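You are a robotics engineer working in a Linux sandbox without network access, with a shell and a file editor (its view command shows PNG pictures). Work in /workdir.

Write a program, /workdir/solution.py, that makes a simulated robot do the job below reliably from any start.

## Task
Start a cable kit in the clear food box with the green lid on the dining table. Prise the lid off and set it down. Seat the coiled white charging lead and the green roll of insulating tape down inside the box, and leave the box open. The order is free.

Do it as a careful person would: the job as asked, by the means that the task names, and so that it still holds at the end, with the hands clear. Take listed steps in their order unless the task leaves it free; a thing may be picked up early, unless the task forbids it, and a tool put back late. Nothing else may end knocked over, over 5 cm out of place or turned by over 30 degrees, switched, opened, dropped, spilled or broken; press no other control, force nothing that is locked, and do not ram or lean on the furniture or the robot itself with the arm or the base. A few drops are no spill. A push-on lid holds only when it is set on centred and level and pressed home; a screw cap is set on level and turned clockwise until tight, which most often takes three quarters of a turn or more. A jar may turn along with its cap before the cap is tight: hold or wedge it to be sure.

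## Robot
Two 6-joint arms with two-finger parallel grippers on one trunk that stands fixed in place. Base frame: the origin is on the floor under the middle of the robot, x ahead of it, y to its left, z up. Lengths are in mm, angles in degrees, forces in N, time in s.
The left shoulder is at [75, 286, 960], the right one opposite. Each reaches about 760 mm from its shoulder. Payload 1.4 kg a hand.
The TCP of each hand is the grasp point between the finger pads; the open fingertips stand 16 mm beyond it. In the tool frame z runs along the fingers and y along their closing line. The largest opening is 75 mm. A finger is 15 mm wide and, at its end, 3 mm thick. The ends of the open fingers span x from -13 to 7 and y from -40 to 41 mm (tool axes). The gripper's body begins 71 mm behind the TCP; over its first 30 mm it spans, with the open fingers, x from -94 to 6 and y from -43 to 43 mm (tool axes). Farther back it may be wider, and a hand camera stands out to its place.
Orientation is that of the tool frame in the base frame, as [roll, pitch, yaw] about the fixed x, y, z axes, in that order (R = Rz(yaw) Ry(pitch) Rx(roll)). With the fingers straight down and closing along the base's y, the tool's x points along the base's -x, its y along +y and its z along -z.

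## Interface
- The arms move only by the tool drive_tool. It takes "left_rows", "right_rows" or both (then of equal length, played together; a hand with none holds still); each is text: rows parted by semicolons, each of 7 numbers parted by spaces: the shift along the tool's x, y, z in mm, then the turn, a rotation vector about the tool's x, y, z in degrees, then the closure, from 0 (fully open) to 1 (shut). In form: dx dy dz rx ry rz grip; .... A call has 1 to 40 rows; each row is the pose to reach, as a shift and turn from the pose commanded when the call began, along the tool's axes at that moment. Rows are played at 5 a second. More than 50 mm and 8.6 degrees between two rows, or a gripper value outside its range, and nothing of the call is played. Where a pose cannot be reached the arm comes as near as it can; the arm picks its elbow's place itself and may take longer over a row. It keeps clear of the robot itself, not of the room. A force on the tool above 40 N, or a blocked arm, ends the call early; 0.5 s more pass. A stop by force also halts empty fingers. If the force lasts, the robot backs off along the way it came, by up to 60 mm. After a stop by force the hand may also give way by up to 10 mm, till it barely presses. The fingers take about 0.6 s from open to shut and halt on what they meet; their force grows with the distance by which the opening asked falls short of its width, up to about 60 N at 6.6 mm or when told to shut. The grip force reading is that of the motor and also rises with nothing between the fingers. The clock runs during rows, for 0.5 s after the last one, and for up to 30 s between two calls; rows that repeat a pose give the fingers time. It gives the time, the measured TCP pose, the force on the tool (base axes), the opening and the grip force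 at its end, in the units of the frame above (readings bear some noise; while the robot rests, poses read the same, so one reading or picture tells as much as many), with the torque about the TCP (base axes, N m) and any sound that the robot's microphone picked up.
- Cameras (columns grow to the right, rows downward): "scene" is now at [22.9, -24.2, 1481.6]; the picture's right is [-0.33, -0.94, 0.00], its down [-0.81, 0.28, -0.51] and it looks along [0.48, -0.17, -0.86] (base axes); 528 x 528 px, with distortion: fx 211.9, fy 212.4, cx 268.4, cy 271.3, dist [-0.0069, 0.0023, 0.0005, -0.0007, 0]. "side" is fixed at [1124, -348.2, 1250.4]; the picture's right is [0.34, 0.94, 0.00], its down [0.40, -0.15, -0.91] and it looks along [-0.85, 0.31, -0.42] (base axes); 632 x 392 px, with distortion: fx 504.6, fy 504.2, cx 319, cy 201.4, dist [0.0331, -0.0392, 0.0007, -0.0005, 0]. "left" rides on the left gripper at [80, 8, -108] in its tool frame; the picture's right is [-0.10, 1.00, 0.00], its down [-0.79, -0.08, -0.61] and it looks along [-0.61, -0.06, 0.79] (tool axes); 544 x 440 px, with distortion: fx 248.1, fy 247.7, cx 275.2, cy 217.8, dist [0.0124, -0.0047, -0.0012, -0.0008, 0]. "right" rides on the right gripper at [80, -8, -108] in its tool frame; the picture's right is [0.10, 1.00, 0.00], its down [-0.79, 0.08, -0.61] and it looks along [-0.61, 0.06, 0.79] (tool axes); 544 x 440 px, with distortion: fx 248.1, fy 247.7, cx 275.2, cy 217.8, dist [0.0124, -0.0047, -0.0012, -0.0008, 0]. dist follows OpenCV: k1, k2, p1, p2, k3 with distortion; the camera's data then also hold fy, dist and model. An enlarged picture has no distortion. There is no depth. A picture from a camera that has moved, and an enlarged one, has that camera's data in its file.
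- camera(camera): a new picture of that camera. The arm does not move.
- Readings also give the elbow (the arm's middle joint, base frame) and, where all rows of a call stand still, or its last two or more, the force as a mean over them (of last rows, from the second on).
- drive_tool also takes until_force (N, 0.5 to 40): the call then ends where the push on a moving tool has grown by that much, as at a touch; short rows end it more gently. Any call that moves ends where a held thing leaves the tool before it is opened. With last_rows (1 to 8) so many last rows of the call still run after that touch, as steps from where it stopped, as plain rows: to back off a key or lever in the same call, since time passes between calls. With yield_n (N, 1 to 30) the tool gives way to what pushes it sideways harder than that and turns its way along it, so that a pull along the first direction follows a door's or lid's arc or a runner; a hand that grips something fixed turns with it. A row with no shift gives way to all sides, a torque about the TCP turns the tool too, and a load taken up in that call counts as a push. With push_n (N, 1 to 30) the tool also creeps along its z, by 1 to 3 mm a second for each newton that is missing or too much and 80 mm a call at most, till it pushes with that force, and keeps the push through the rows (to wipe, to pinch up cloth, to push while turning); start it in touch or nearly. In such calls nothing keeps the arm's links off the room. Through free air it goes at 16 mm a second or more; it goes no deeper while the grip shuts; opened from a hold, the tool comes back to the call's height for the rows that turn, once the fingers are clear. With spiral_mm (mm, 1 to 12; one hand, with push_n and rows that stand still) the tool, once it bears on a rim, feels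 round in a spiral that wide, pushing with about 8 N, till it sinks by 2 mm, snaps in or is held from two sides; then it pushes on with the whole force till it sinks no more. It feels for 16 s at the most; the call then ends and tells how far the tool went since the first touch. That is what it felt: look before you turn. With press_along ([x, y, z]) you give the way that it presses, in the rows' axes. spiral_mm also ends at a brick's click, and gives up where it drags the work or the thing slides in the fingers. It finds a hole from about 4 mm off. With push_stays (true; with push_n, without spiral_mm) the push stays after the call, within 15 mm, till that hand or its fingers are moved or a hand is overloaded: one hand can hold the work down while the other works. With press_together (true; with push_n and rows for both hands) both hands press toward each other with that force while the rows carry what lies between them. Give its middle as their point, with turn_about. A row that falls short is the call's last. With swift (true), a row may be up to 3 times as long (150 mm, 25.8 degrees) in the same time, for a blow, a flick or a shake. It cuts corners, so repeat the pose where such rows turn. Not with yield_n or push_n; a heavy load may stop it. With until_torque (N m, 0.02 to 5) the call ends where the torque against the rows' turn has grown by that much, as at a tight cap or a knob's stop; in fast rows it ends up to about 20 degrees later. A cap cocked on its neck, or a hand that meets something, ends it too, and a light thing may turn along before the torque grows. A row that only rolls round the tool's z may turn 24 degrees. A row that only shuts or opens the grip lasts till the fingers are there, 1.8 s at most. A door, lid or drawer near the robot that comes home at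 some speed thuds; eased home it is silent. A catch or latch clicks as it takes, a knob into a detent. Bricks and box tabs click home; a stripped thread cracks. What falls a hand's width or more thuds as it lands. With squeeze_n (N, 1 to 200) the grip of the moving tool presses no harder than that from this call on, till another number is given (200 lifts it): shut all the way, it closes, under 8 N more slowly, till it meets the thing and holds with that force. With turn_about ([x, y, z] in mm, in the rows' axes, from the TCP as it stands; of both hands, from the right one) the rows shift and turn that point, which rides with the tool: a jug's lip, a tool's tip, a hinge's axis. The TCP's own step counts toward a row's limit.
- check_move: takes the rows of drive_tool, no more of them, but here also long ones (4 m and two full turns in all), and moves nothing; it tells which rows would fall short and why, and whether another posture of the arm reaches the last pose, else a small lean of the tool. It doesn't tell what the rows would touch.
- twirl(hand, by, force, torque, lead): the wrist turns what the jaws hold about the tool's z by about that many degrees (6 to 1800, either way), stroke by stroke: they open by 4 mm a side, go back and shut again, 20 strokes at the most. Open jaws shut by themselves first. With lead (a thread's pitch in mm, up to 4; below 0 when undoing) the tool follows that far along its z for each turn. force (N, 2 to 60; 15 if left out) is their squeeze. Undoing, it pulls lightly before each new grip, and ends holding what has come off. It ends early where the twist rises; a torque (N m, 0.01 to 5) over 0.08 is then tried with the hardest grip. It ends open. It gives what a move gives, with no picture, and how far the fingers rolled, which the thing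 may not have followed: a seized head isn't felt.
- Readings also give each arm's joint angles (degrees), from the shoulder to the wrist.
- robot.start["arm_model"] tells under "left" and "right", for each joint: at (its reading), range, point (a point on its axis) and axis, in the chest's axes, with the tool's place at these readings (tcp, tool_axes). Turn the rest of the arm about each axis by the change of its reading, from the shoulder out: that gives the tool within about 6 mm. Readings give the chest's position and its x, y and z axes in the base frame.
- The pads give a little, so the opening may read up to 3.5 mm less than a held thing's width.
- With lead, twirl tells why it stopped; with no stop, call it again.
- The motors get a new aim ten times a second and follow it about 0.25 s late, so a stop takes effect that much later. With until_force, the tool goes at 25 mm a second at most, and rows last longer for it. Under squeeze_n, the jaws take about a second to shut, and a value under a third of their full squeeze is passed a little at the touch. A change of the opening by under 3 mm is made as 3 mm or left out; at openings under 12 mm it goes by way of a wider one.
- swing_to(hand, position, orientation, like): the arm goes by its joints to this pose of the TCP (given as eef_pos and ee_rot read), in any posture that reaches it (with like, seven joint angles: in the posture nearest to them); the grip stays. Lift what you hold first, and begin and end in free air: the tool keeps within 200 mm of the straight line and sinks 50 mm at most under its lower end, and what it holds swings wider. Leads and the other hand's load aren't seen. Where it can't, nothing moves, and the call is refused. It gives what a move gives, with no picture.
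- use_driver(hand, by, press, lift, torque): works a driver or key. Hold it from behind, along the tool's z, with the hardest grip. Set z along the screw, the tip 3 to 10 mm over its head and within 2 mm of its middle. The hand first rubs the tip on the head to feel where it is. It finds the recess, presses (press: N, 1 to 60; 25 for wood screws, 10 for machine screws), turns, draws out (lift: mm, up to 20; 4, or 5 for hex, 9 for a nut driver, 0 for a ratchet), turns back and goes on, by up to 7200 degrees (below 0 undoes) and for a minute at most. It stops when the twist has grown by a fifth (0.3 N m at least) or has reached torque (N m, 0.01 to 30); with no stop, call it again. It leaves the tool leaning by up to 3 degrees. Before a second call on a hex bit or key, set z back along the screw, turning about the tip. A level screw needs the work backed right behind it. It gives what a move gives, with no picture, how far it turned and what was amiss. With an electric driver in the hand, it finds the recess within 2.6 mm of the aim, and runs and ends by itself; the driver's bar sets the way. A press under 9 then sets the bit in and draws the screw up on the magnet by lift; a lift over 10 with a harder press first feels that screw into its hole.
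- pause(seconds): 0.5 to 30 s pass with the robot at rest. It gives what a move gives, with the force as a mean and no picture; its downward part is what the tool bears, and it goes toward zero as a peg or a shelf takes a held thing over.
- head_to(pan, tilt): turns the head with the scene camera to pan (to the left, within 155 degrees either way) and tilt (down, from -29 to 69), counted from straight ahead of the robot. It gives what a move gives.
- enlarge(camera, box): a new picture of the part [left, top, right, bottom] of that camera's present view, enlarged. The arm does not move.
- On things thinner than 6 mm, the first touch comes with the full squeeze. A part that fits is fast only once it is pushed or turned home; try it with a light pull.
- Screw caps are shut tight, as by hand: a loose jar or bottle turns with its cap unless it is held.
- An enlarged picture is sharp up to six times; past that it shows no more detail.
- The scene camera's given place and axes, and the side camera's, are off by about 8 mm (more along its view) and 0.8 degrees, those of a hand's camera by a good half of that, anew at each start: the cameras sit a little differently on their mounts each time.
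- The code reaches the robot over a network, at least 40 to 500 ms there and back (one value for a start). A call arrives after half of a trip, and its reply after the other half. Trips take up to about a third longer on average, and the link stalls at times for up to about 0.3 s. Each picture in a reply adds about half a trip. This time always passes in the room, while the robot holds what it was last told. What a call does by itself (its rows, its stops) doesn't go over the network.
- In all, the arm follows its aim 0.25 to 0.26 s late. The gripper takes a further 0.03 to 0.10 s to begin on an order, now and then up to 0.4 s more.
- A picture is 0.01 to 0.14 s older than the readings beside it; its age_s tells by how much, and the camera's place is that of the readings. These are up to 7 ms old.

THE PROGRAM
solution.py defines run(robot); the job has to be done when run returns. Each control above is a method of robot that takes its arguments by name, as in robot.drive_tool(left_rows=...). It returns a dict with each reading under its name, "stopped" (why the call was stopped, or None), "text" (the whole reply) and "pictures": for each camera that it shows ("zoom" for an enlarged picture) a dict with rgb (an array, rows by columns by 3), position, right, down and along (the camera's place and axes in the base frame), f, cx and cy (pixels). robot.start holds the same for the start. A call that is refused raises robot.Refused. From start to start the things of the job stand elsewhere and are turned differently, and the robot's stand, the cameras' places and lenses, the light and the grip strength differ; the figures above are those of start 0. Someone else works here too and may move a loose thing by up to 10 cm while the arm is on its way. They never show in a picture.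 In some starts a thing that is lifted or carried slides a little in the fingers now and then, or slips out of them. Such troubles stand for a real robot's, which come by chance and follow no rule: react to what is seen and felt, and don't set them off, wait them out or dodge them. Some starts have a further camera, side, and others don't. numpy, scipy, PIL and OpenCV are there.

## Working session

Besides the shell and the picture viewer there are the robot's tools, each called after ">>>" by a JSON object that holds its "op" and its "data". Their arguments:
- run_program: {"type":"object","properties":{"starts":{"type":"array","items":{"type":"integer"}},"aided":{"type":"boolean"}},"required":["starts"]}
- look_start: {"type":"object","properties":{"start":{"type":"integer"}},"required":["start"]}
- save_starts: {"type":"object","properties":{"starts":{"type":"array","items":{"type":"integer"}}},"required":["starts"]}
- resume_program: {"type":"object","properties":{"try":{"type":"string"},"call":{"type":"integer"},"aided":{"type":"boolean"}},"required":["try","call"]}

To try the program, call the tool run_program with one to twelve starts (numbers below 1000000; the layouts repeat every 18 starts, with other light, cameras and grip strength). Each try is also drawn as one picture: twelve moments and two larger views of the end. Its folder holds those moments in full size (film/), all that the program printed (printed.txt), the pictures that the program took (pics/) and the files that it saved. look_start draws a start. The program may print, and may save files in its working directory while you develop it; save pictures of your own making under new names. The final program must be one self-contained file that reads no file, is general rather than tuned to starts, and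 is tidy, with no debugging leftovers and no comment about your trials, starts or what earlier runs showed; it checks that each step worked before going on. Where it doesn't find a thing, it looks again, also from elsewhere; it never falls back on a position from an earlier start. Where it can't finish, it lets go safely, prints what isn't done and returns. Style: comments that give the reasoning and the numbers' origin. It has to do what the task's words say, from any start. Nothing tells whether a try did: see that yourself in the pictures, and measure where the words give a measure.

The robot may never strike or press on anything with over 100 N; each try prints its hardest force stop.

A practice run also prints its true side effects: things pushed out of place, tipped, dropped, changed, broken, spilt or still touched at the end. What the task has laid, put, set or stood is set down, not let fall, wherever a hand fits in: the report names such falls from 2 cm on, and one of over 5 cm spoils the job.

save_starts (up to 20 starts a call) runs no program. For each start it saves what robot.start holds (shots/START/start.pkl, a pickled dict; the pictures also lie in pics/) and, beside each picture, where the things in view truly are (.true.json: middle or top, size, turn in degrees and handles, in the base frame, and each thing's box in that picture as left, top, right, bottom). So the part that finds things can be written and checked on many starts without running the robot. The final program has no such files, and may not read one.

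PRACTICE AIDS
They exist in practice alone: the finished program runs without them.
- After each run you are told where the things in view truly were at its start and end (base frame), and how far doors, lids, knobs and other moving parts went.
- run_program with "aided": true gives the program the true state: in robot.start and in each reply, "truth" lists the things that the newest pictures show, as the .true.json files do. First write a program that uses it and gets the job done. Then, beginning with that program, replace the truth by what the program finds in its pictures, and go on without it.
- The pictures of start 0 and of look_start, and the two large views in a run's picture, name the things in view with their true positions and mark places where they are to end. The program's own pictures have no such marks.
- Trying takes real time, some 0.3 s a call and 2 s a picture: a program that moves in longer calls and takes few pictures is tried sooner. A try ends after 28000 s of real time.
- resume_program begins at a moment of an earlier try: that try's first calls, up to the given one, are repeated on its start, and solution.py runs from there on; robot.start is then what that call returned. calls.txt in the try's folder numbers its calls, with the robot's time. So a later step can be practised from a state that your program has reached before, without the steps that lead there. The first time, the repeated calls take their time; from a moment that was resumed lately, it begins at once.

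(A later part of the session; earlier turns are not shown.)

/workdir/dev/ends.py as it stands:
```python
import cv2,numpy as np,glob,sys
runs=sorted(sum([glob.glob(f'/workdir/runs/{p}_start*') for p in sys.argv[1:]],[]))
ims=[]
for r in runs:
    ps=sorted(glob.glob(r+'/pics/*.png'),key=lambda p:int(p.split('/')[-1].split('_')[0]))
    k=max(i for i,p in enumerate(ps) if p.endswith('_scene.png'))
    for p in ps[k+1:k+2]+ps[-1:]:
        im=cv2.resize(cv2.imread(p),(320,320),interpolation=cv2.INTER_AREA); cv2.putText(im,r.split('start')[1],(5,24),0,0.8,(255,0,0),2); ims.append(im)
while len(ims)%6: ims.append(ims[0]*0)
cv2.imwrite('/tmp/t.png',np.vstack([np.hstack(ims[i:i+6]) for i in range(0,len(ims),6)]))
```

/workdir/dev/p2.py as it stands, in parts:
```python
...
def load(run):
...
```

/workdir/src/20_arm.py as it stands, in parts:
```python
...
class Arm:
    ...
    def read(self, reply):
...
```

View /tmp/t.png

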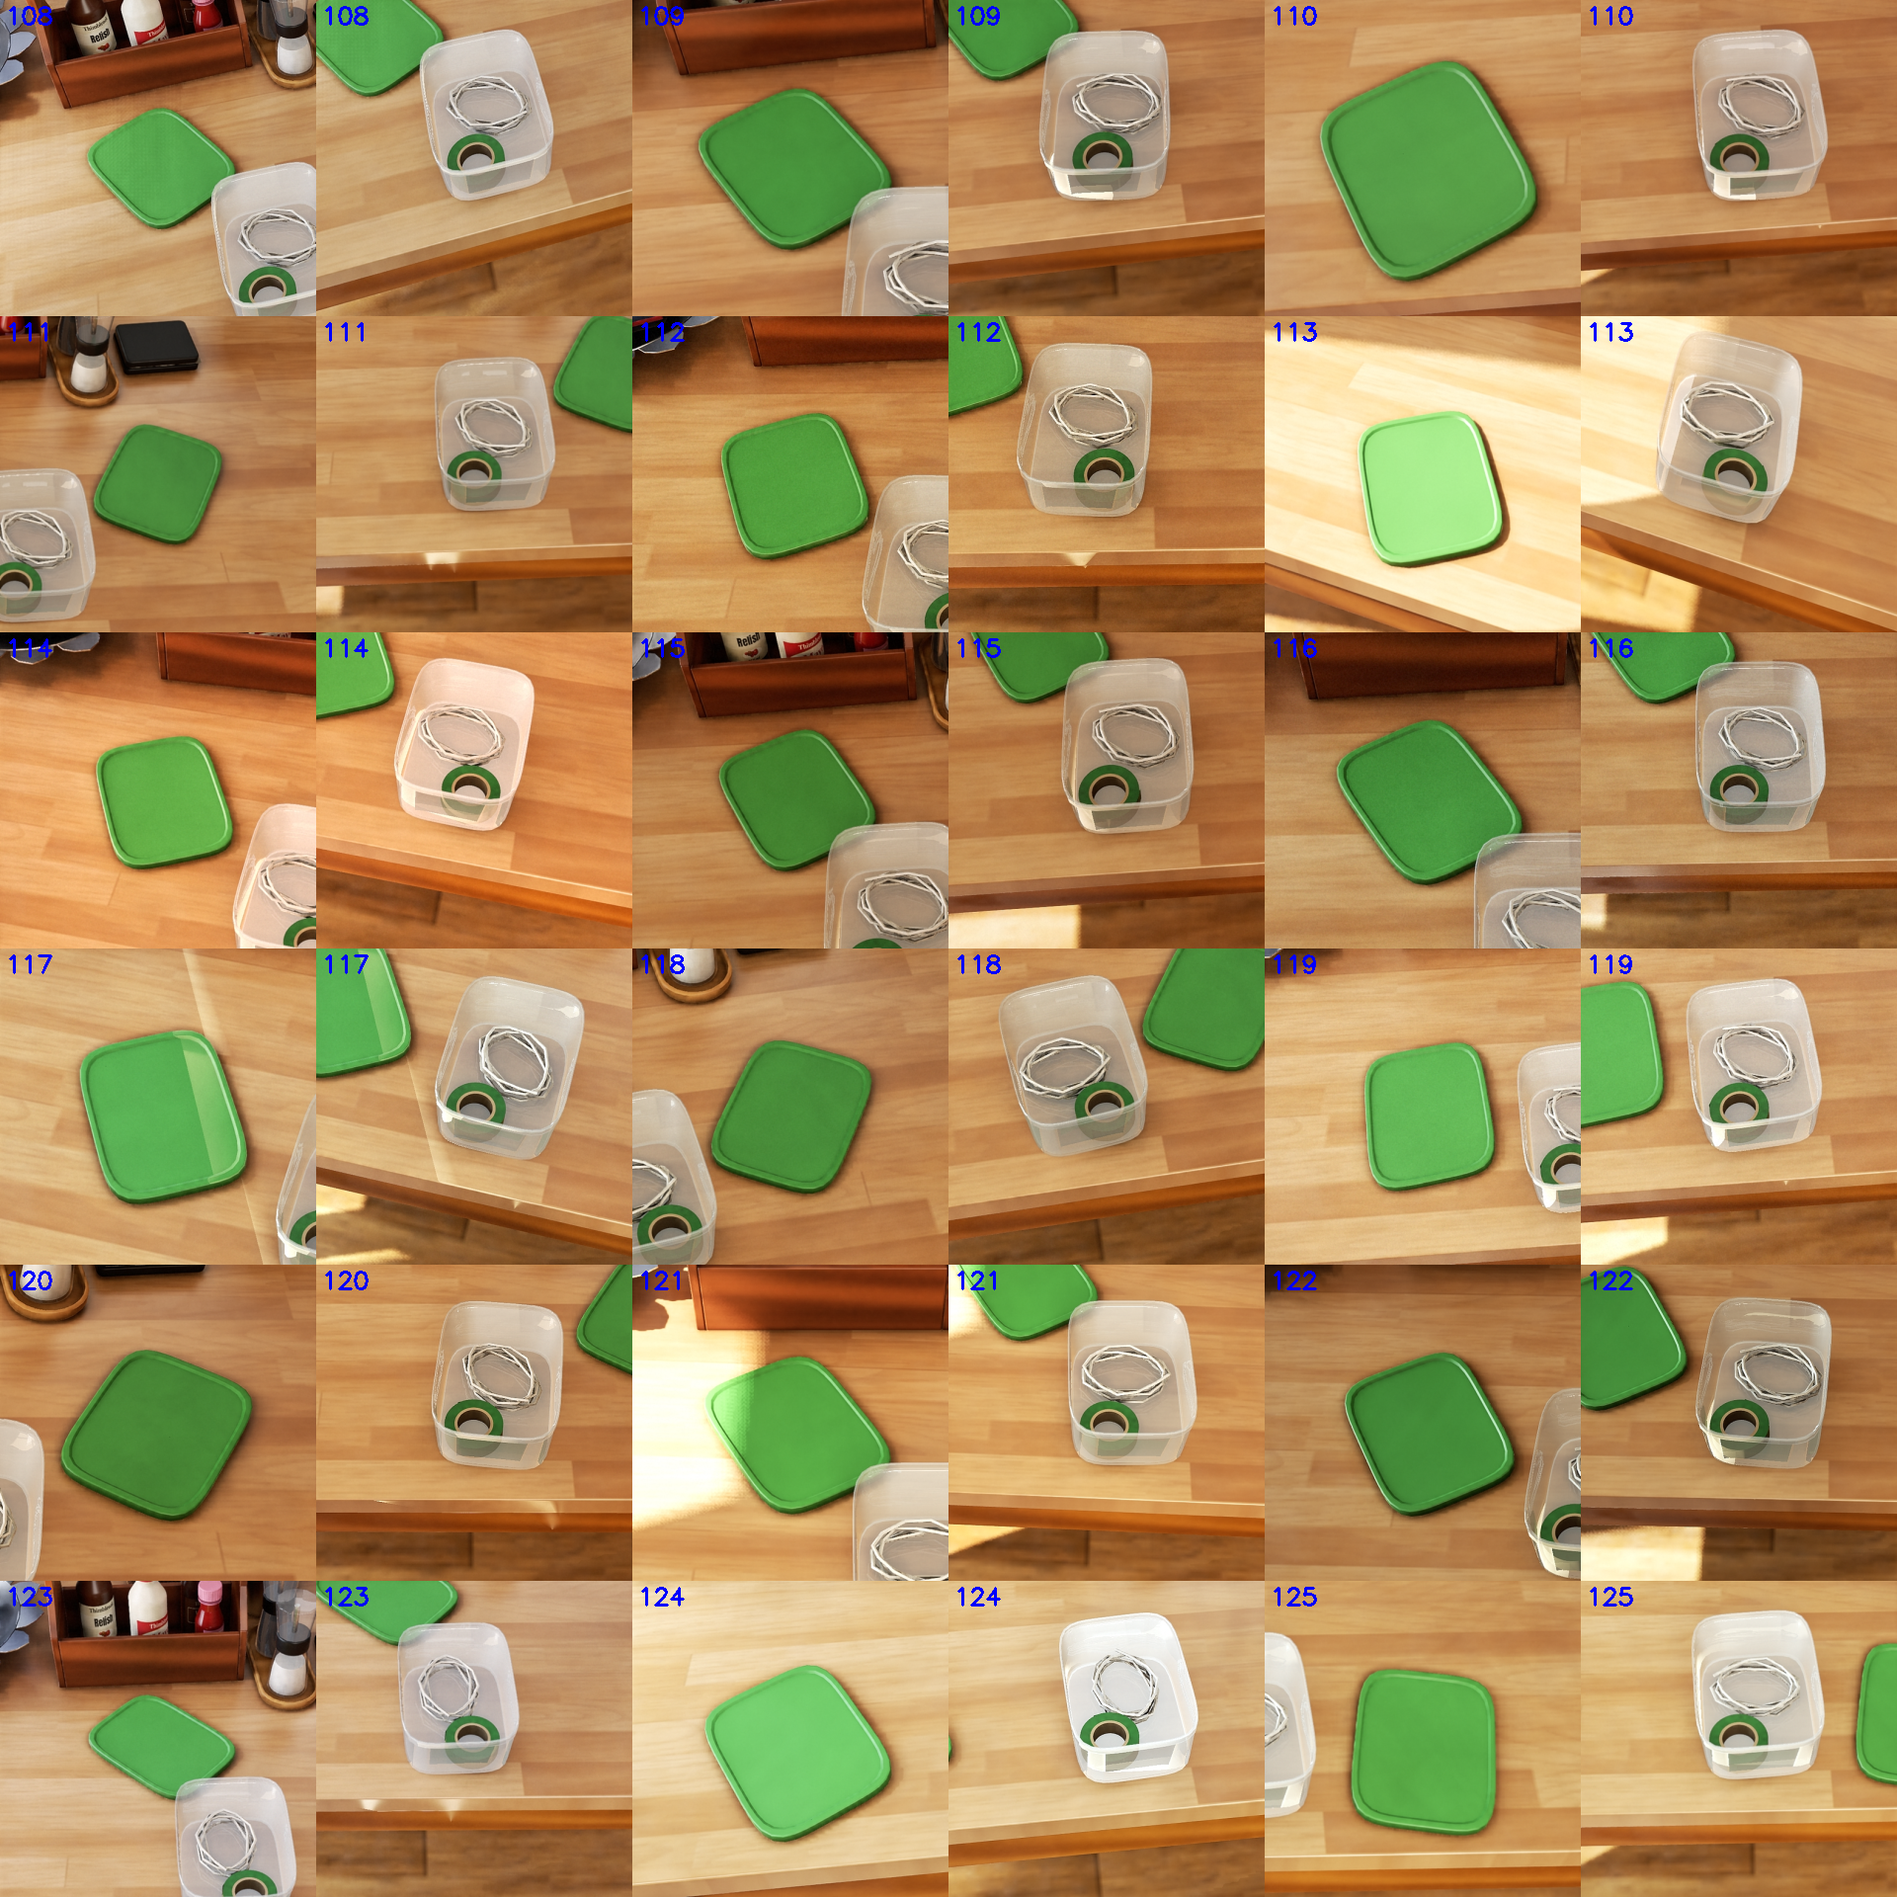

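>>> {"op": "run_program", "data": {"starts": [1001,2002,3003,4004,5005,6006,7007,8008,9009,10010,11011,12012]}}

```text
start 1001: the program ran to its end; ended at 295 s after 193 calls; force stops 0; side effects: none; picture: runs/078_start1001/film.png
truly, at the start (base frame, mm): food box middle [480.0, 0.0, 795.0], turned 0.0 degrees; coiled charging lead middle [449.0, -195.0, 771.0], turned 92.0 degrees; insulating tape middle [385.0, 220.0, 769.0], turned 174.0 degrees; lid middle [480.0, 0.0, 828.0], turned 0.0 degrees
truly, at the end (base frame, mm): food box middle [481.0, -9.0, 795.0], turned 2.0 degrees; coiled charging lead middle [503.0, -16.0, 775.0], turned 148.0 degrees; food box top [481.0, -9.0, 764.0], turned 2.0 degrees; insulating tape middle [434.0, 10.0, 773.0], turned 168.0 degrees; lid middle [577.0, 180.0, 765.0], turned 32.0 degrees
truly, parts that move: salt mill top turns from 0 (shut) to 360 (open) degrees: 0 at the start, 0 to 0 on the way, 0 at the end; pepper mill top turns from 0 (shut) to 360 (open) degrees: 0 at the start, 0 to 0 on the way, 0 at the end; wallet flap turns from 0 (shut) to 175 (open) degrees: -0 at the start, -0 to -0 on the way, -0 at the end
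The lid is off, and the lead and the tape lie in the open box.

start 2002: the program ran to its end; ended at 267 s after 166 calls; force stops 0; side effects: none; picture: runs/078_start2002/film.png
truly, at the start (base frame, mm): food box middle [530.0, 50.0, 795.0], turned 0.0 degrees; coiled charging lead middle [647.0, -231.0, 771.0], turned -40.0 degrees; insulating tape middle [500.0, 252.0, 769.0], turned -52.0 degrees; lid middle [530.0, 50.0, 828.0], turned 0.0 degrees
truly, at the end (base frame, mm): food box middle [526.0, 44.0, 795.0], turned -2.0 degrees; coiled charging lead middle [558.0, 41.0, 775.0], turned -16.0 degrees; food box top [526.0, 44.0, 764.0], turned -2.0 degrees; insulating tape middle [478.0, 27.0, 773.0], turned -49.0 degrees; lid middle [669.0, 207.0, 765.0], turned 21.0 degrees
truly, parts that move: salt mill top turns from 0 (shut) to 360 (open) degrees: 0 at the start, 0 to 0 on the way, 0 at the end; pepper mill top turns from 0 (shut) to 360 (open) degrees: 0 at the start, 0 to 0 on the way, 0 at the end; wallet flap turns from 0 (shut) to 175 (open) degrees: -0 at the start, -0 to -0 on the way, -0 at the end
The lid is off, and the lead and the tape lie in the open box.

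start 3003: the program ran to its end; ended at 264 s after 183 calls; force stops 0; side effects: none; picture: runs/078_start3003/film.png
truly, at the start (base frame, mm): food box middle [580.0, -50.0, 795.0], turned 0.0 degrees; coiled charging lead middle [670.0, -256.0, 771.0], turned -110.0 degrees; food box top [580.0, -50.0, 764.0], turned 0.0 degrees; insulating tape middle [631.0, 92.0, 769.0], turned 150.0 degrees; lid middle [580.0, -50.0, 828.0], turned 0.0 degrees
truly, at the end (base frame, mm): food box middle [575.0, -55.0, 795.0], turned 3.0 degrees; coiled charging lead middle [605.0, -60.0, 775.0], turned -75.0 degrees; food box top [575.0, -55.0, 764.0], turned 3.0 degrees; insulating tape middle [533.0, -33.0, 773.0], turned 163.0 degrees; lid middle [591.0, 224.0, 765.0], turned 29.0 degrees
truly, parts that move: salt mill top turns from 0 (shut) to 360 (open) degrees: 0 at the start, 0 to 0 on the way, 0 at the end; wallet flap turns from 0 (shut) to 175 (open) degrees: -0 at the start, -0 to -0 on the way, -0 at the end; pepper mill top turns from 0 (shut) to 360 (open) degrees: 0 at the start, 0 to 0 on the way, 0 at the end
The lid is off, and the lead and the tape lie in the open box.

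start 4004: the program ran to its end; ended at 262 s after 193 calls; force stops 0; side effects: none; picture: runs/078_start4004/film.png
truly, at the start (base frame, mm): food box middle [480.0, -50.0, 795.0], turned 0.0 degrees; coiled charging lead middle [591.0, -207.0, 771.0], turned -133.0 degrees; insulating tape middle [492.0, 139.0, 769.0], turned -121.0 degrees; lid middle [480.0, -50.0, 828.0], turned 0.0 degrees
truly, at the end (base frame, mm): food box middle [492.0, -59.0, 795.0], turned 3.0 degrees; coiled charging lead middle [506.0, -51.0, 775.0], turned 15.0 degrees; food box top [492.0, -59.0, 764.0], turned 3.0 degrees; insulating tape middle [446.0, -81.0, 773.0], turned -117.0 degrees
truly, parts that move: salt mill top turns from 0 (shut) to 360 (open) degrees: 0 at the start, 0 to 0 on the way, 0 at the end; pepper mill top turns from 0 (shut) to 360 (open) degrees: 0 at the start, 0 to 0 on the way, 0 at the end; wallet flap turns from 0 (shut) to 175 (open) degrees: -0 at the start, -0 to -0 on the way, -0 at the end
Trouble: the lead is not where it was seen.
The lid is off, and the lead and the tape lie in the open box.

start 5005: the program ran to its end; ended at 242 s after 182 calls; force stops 0; side effects: none; picture: runs/078_start5005/film.png
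truly, at the start (base frame, mm): food box middle [530.0, 0.0, 795.0], turned 0.0 degrees; coiled charging lead middle [589.0, -289.0, 771.0], turned 52.0 degrees; food box top [530.0, 0.0, 764.0], turned 0.0 degrees; insulating tape middle [563.0, 191.0, 769.0], turned -39.0 degrees; lid middle [530.0, 0.0, 828.0], turned 0.0 degrees
truly, at the end (base frame, mm): food box middle [525.0, -6.0, 795.0], turned 1.0 degrees; coiled charging lead middle [554.0, -13.0, 775.0], turned 167.0 degrees; food box top [525.0, -6.0, 764.0], turned 1.0 degrees; insulating tape middle [479.0, -2.0, 773.0], turned -34.0 degrees
truly, parts that move: salt mill top turns from 0 (shut) to 360 (open) degrees: 0 at the start, 0 to 0 on the way, 0 at the end; pepper mill top turns from 0 (shut) to 360 (open) degrees: 0 at the start, 0 to 0 on the way, 0 at the end; wallet flap turns from 0 (shut) to 175 (open) degrees: -0 at the start, -0 to -0 on the way, -0 at the end
The lid is off, and the lead and the tape lie in the open box.

start 6006: the program ran to its end; ended at 313 s after 189 calls; force stops 0; side effects: none; picture: runs/078_start6006/film.png
truly, at the start (base frame, mm): food box middle [530.0, -50.0, 795.0], turned 0.0 degrees; coiled charging lead middle [445.0, -232.0, 771.0], turned -52.0 degrees; insulating tape middle [622.0, 106.0, 769.0], turned 129.0 degrees; lid middle [530.0, -50.0, 828.0], turned 0.0 degrees
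truly, at the end (base frame, mm): food box middle [538.0, -41.0, 795.0], turned -3.0 degrees; coiled charging lead middle [565.0, -49.0, 775.0], turned -28.0 degrees; food box top [538.0, -41.0, 764.0], turned -3.0 degrees; insulating tape middle [494.0, -16.0, 773.0], turned 153.0 degrees; lid middle [655.0, -238.0, 765.0], turned -30.0 degrees
truly, parts that move: salt mill top turns from 0 (shut) to 360 (open) degrees: 0 at the start, 0 to 0 on the way, 0 at the end; pepper mill top turns from 0 (shut) to 360 (open) degrees: 0 at the start, 0 to 0 on the way, 0 at the end; wallet flap turns from 0 (shut) to 175 (open) degrees: -0 at the start, -0 to -0 on the way, -0 at the end
Trouble: the lead is not where it was seen.
The lid is off, and the lead and the tape lie in the open box.

start 7007: the program ran to its end; ended at 324 s after 240 calls; force stops 0; side effects: none; picture: runs/078_start7007/film.png
truly, at the start (base frame, mm): food box middle [530.0, 50.0, 795.0], turned 0.0 degrees; coiled charging lead middle [512.0, -82.0, 771.0], turned 33.0 degrees; food box top [530.0, 50.0, 764.0], turned 0.0 degrees; insulating tape middle [505.0, 199.0, 769.0], turned 36.0 degrees; lid middle [530.0, 50.0, 828.0], turned 0.0 degrees
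truly, at the end (base frame, mm): food box middle [536.0, 38.0, 795.0], turned 4.0 degrees; coiled charging lead middle [562.0, 49.0, 775.0], turned -8.0 degrees; food box top [536.0, 38.0, 764.0], turned 4.0 degrees; insulating tape middle [489.0, 19.0, 773.0], turned 46.0 degrees
truly, parts that move: salt mill top turns from 0 (shut) to 360 (open) degrees: 0 at the start, 0 to 0 on the way, 0 at the end; wallet flap turns from 0 (shut) to 175 (open) degrees: -0 at the start, -0 to -0 on the way, -0 at the end; pepper mill top turns from 0 (shut) to 360 (open) degrees: 0 at the start, 0 to 0 on the way, 0 at the end
The lid is off, and the lead and the tape lie in the open box.

start 8008: the program ran to its end; ended at 340 s after 183 calls; force stops 0; side effects: none; picture: runs/078_start8008/film.png
truly, at the start (base frame, mm): food box middle [580.0, -50.0, 795.0], turned 0.0 degrees; coiled charging lead middle [591.0, -361.0, 771.0], turned 162.0 degrees; insulating tape middle [669.0, 122.0, 769.0], turned 103.0 degrees; lid middle [580.0, -50.0, 828.0], turned 0.0 degrees
truly, at the end (base frame, mm): food box middle [573.0, -42.0, 795.0], turned 2.0 degrees; coiled charging lead middle [600.0, -41.0, 775.0], turned 102.0 degrees; food box top [573.0, -42.0, 764.0], turned 2.0 degrees; insulating tape middle [528.0, -21.0, 773.0], turned 139.0 degrees; lid middle [584.0, 219.0, 765.0], turned 29.0 degrees
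truly, parts that move: salt mill top turns from 0 (shut) to 360 (open) degrees: 0 at the start, 0 to 0 on the way, 0 at the end; pepper mill top turns from 0 (shut) to 360 (open) degrees: 0 at the start, 0 to 0 on the way, 0 at the end; wallet flap turns from 0 (shut) to 175 (open) degrees: -0 at the start, -0 to -0 on the way, -0 at the end
The lid is off, and the lead and the tape lie in the open box.

start 9009: the program ran to its end; ended at 250 s after 180 calls; force stops 0; side effects: none; picture: runs/078_start9009/film.png
truly, at the start (base frame, mm): food box middle [480.0, 50.0, 795.0], turned 0.0 degrees; coiled charging lead middle [614.0, -157.0, 771.0], turned -96.0 degrees; insulating tape middle [418.0, 346.0, 769.0], turned -42.0 degrees; lid middle [480.0, 50.0, 828.0], turned 0.0 degrees
truly, at the end (base frame, mm): food box middle [477.0, 49.0, 795.0], turned 3.0 degrees; coiled charging lead middle [504.0, 41.0, 775.0], turned -40.0 degrees; food box top [477.0, 49.0, 764.0], turned 3.0 degrees; insulating tape middle [433.0, 66.0, 773.0], turned -49.0 degrees; lid middle [548.0, 244.0, 765.0], turned 32.0 degrees
truly, parts that move: salt mill top turns from 0 (shut) to 360 (open) degrees: 0 at the start, 0 to 0 on the way, 0 at the end; pepper mill top turns from 0 (shut) to 360 (open) degrees: 0 at the start, 0 to 0 on the way, 0 at the end; wallet flap turns from 0 (shut) to 175 (open) degrees: -0 at the start, -0 to -0 on the way, -0 at the end
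The lid is off, and the lead and the tape lie in the open box.

start 10010: the program ran to its end; ended at 248 s after 174 calls; force stops 0; side effects: none; picture: runs/078_start10010/film.png
truly, at the start (base frame, mm): food box middle [480.0, -50.0, 795.0], turned 0.0 degrees; coiled charging lead middle [594.0, -291.0, 771.0], turned 135.0 degrees; insulating tape middle [568.0, 164.0, 769.0], turned 135.0 degrees; lid middle [480.0, -50.0, 828.0], turned 0.0 degrees
truly, at the end (base frame, mm): food box middle [481.0, -59.0, 795.0], turned 0.0 degrees; coiled charging lead middle [505.0, -67.0, 775.0], turned 146.0 degrees; food box top [481.0, -59.0, 764.0], turned 0.0 degrees; insulating tape middle [437.0, -36.0, 773.0], turned 144.0 degrees; lid middle [482.0, 261.0, 765.0], turned 32.0 degrees
truly, parts that move: salt mill top turns from 0 (shut) to 360 (open) degrees: 0 at the start, 0 to 0 on the way, 0 at the end; pepper mill top turns from 0 (shut) to 360 (open) degrees: 0 at the start, 0 to 0 on the way, 0 at the end; wallet flap turns from 0 (shut) to 175 (open) degrees: -0 at the start, -0 to -0 on the way, -0 at the end
The lid is off, and the lead and the tape lie in the open box.

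start 11011: the program ran to its end; ended at 330 s after 194 calls; force stops 0; side effects: none; picture: runs/078_start11011/film.png
truly, at the start (base frame, mm): food box middle [530.0, -50.0, 795.0], turned 0.0 degrees; coiled charging lead middle [606.0, -179.0, 771.0], turned -2.0 degrees; insulating tape middle [565.0, 171.0, 769.0], turned -175.0 degrees; lid middle [530.0, -50.0, 828.0], turned 0.0 degrees
truly, at the end (base frame, mm): food box middle [535.0, -58.0, 795.0], turned 5.0 degrees; coiled charging lead middle [565.0, -53.0, 775.0], turned 8.0 degrees; food box top [535.0, -58.0, 764.0], turned 5.0 degrees; insulating tape middle [491.0, -73.0, 773.0], turned -171.0 degrees
truly, parts that move: salt mill top turns from 0 (shut) to 360 (open) degrees: 0 at the start, 0 to 0 on the way, 0 at the end; pepper mill top turns from 0 (shut) to 360 (open) degrees: 0 at the start, 0 to 0 on the way, 0 at the end; wallet flap turns from 0 (shut) to 175 (open) degrees: -0 at the start, -0 to -0 on the way, -0 at the end
Trouble: the lead is not where it was seen.
The lid is off, and the lead and the tape lie in the open box.

start 12012: the program ran to its end; ended at 308 s after 173 calls; force stops 0; side effects: none; picture: runs/078_start12012/film.png
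truly, at the start (base frame, mm): food box middle [530.0, 50.0, 795.0], turned 0.0 degrees; coiled charging lead middle [534.0, -101.0, 771.0], turned 180.0 degrees; food box top [530.0, 50.0, 764.0], turned 0.0 degrees; insulating tape middle [482.0, 187.0, 769.0], turned -99.0 degrees; lid middle [530.0, 50.0, 828.0], turned 0.0 degrees
truly, at the end (base frame, mm): food box middle [528.0, 50.0, 795.0], turned -5.0 degrees; coiled charging lead middle [555.0, 46.0, 775.0], turned 153.0 degrees; food box top [528.0, 50.0, 764.0], turned -5.0 degrees; insulating tape middle [483.0, 74.0, 773.0], turned -103.0 degrees; lid middle [654.0, 227.0, 765.0], turned 28.0 degrees
truly, parts that move: salt mill top turns from 0 (shut) to 360 (open) degrees: 0 at the start, 0 to 0 on the way, 0 at the end; pepper mill top turns from 0 (shut) to 360 (open) degrees: 0 at the start, 0 to 0 on the way, 0 at the end; wallet flap turns from 0 (shut) to 175 (open) degrees: -0 at the start, -0 to -0 on the way, -0 at the end
The lid is off, and the lead and the tape lie in the open box.
```

```bash
cd /workdir; cp solution.py solution_30of30.py; cp -r src src_bak_2145; python3 dev/ends.py 078
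```

```text
(no output)
```

View /tmp/t.png

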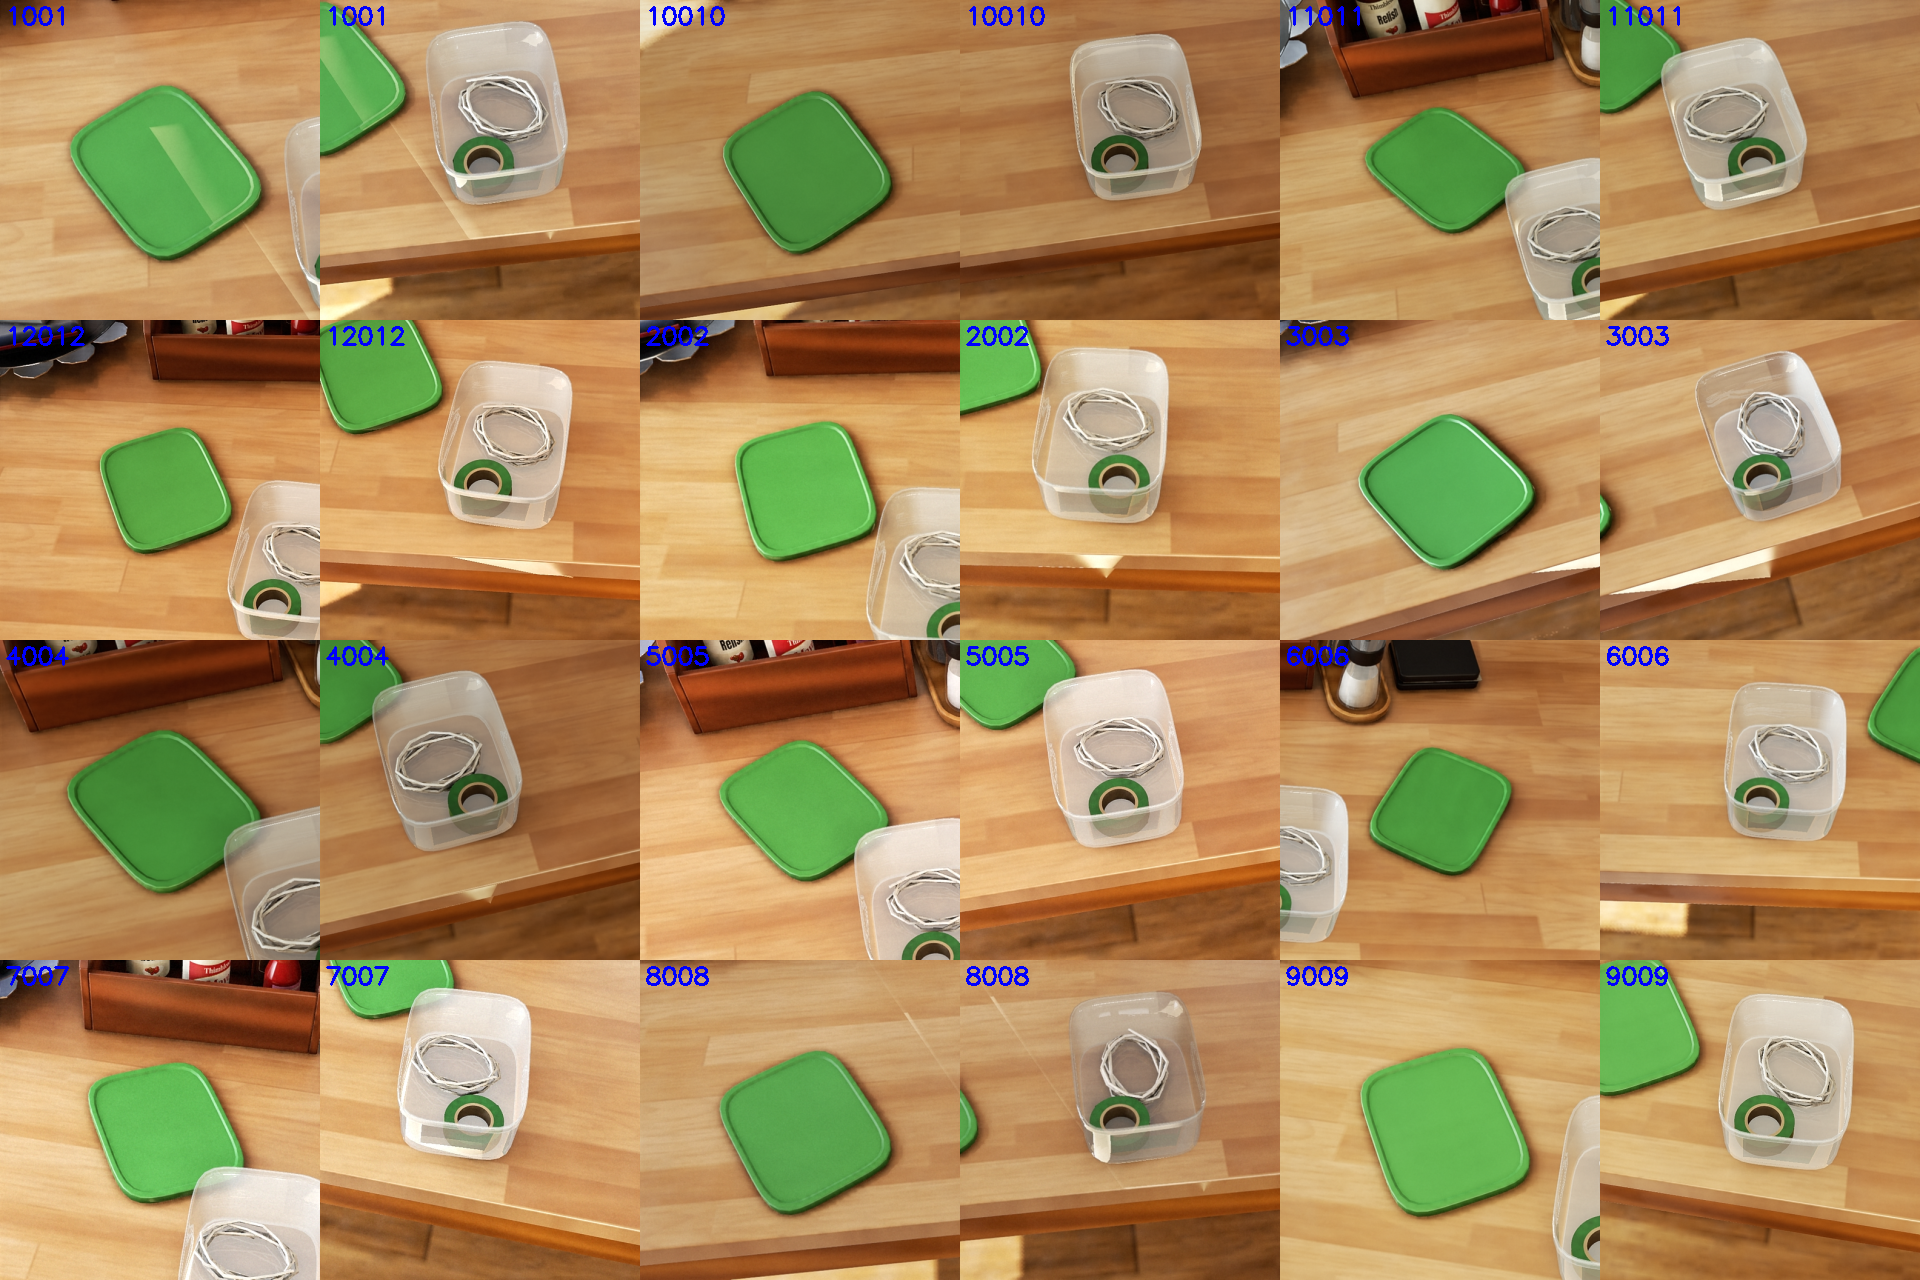

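```bash
cd /workdir; cat > dev/moved.py <<'E'
import cv2,numpy as np,glob,sys,json
# for each run with a "not where it was seen": the step that has hand pictures but ends early
runs=[r for r in sorted(sum([glob.glob(f'/workdir/runs/{p}_start*') for p in sys.argv[1:]],[])) if 'not where' in open(r+'/printed.txt').read()]
ims=[]
for r in runs:
    ps=sorted(glob.glob(r+'/pics/*.png'),key=lambda p:int(p.split('/')[-1].split('_')[0]))
    kind=[p.split('_')[-1][:-4] for p in ps]; num=[int(p.split('/')[-1].split('_')[0]) for p in ps]
    sv=[i for i in range(4,len(ps)-1) if kind[i]=='scene' and kind[i+1]=='zoom']
    steps=[(a,b) for a,b in zip(sv[1:],sv[2:]) if num[b]-num[a]<20]
    print(r,[(num[a],num[b],[k for k in kind[a:b] if k in('left','right')]) for a,b in steps])
    for a,b in steps[:1]:
        h=[i for i in range(a,b) if kind[i] in('left','right')]
        def crop(p):
            im=cv2.imread(p); j=json.load(open(p[:-4]+'.json')); return im
        A,B=cv2.imread(ps[a]),cv2.imread(ps[b])
        g=((A[...,1].astype(int)-A[...,[0,2]].max(2))>30); ys,xs=np.nonzero(g[150:400,130:400]); cx,cy=int(np.median(xs))+130,int(np.median(ys))+150
        for im in (A[cy-80:cy+80,cx-110:cx+110],cv2.imread(ps[h[-1]]),B[cy-80:cy+80,cx-110:cx+110]):
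            im=cv2.resize(im,(330,240),interpolation=cv2.INTER_CUBIC); cv2.putText(im,r.split('start')[1],(5,24),0,0.8,(255,0,0),2); ims.append(im)
while len(ims)%6: ims.append(ims[0]*0)
cv2.imwrite('/tmp/t.png',np.vstack([np.hstack(ims[i:i+6]) for i in range(0,len(ims),6)]))
E
python3 dev/moved.py 076 077 078
```

```text
/workdir/runs/076_start108 [(196, 211, ['left', 'left'])]
/workdir/runs/076_start113 [(37, 52, ['left', 'left'])]
/workdir/runs/077_start116 [(162, 176, ['left', 'left'])]
/workdir/runs/077_start118 [(36, 51, ['left', 'left'])]
/workdir/runs/077_start120 [(38, 53, ['right', 'right'])]
/workdir/runs/077_start124 [(118, 136, ['right', 'right'])]
/workdir/runs/077_start125 [(155, 167, ['left'])]
/workdir/runs/078_start11011 [(113, 129, ['right', 'right'])]
/workdir/runs/078_start4004 [(112, 128, ['right', 'right'])]
/workdir/runs/078_start6006 [(38, 50, ['right'])]
```

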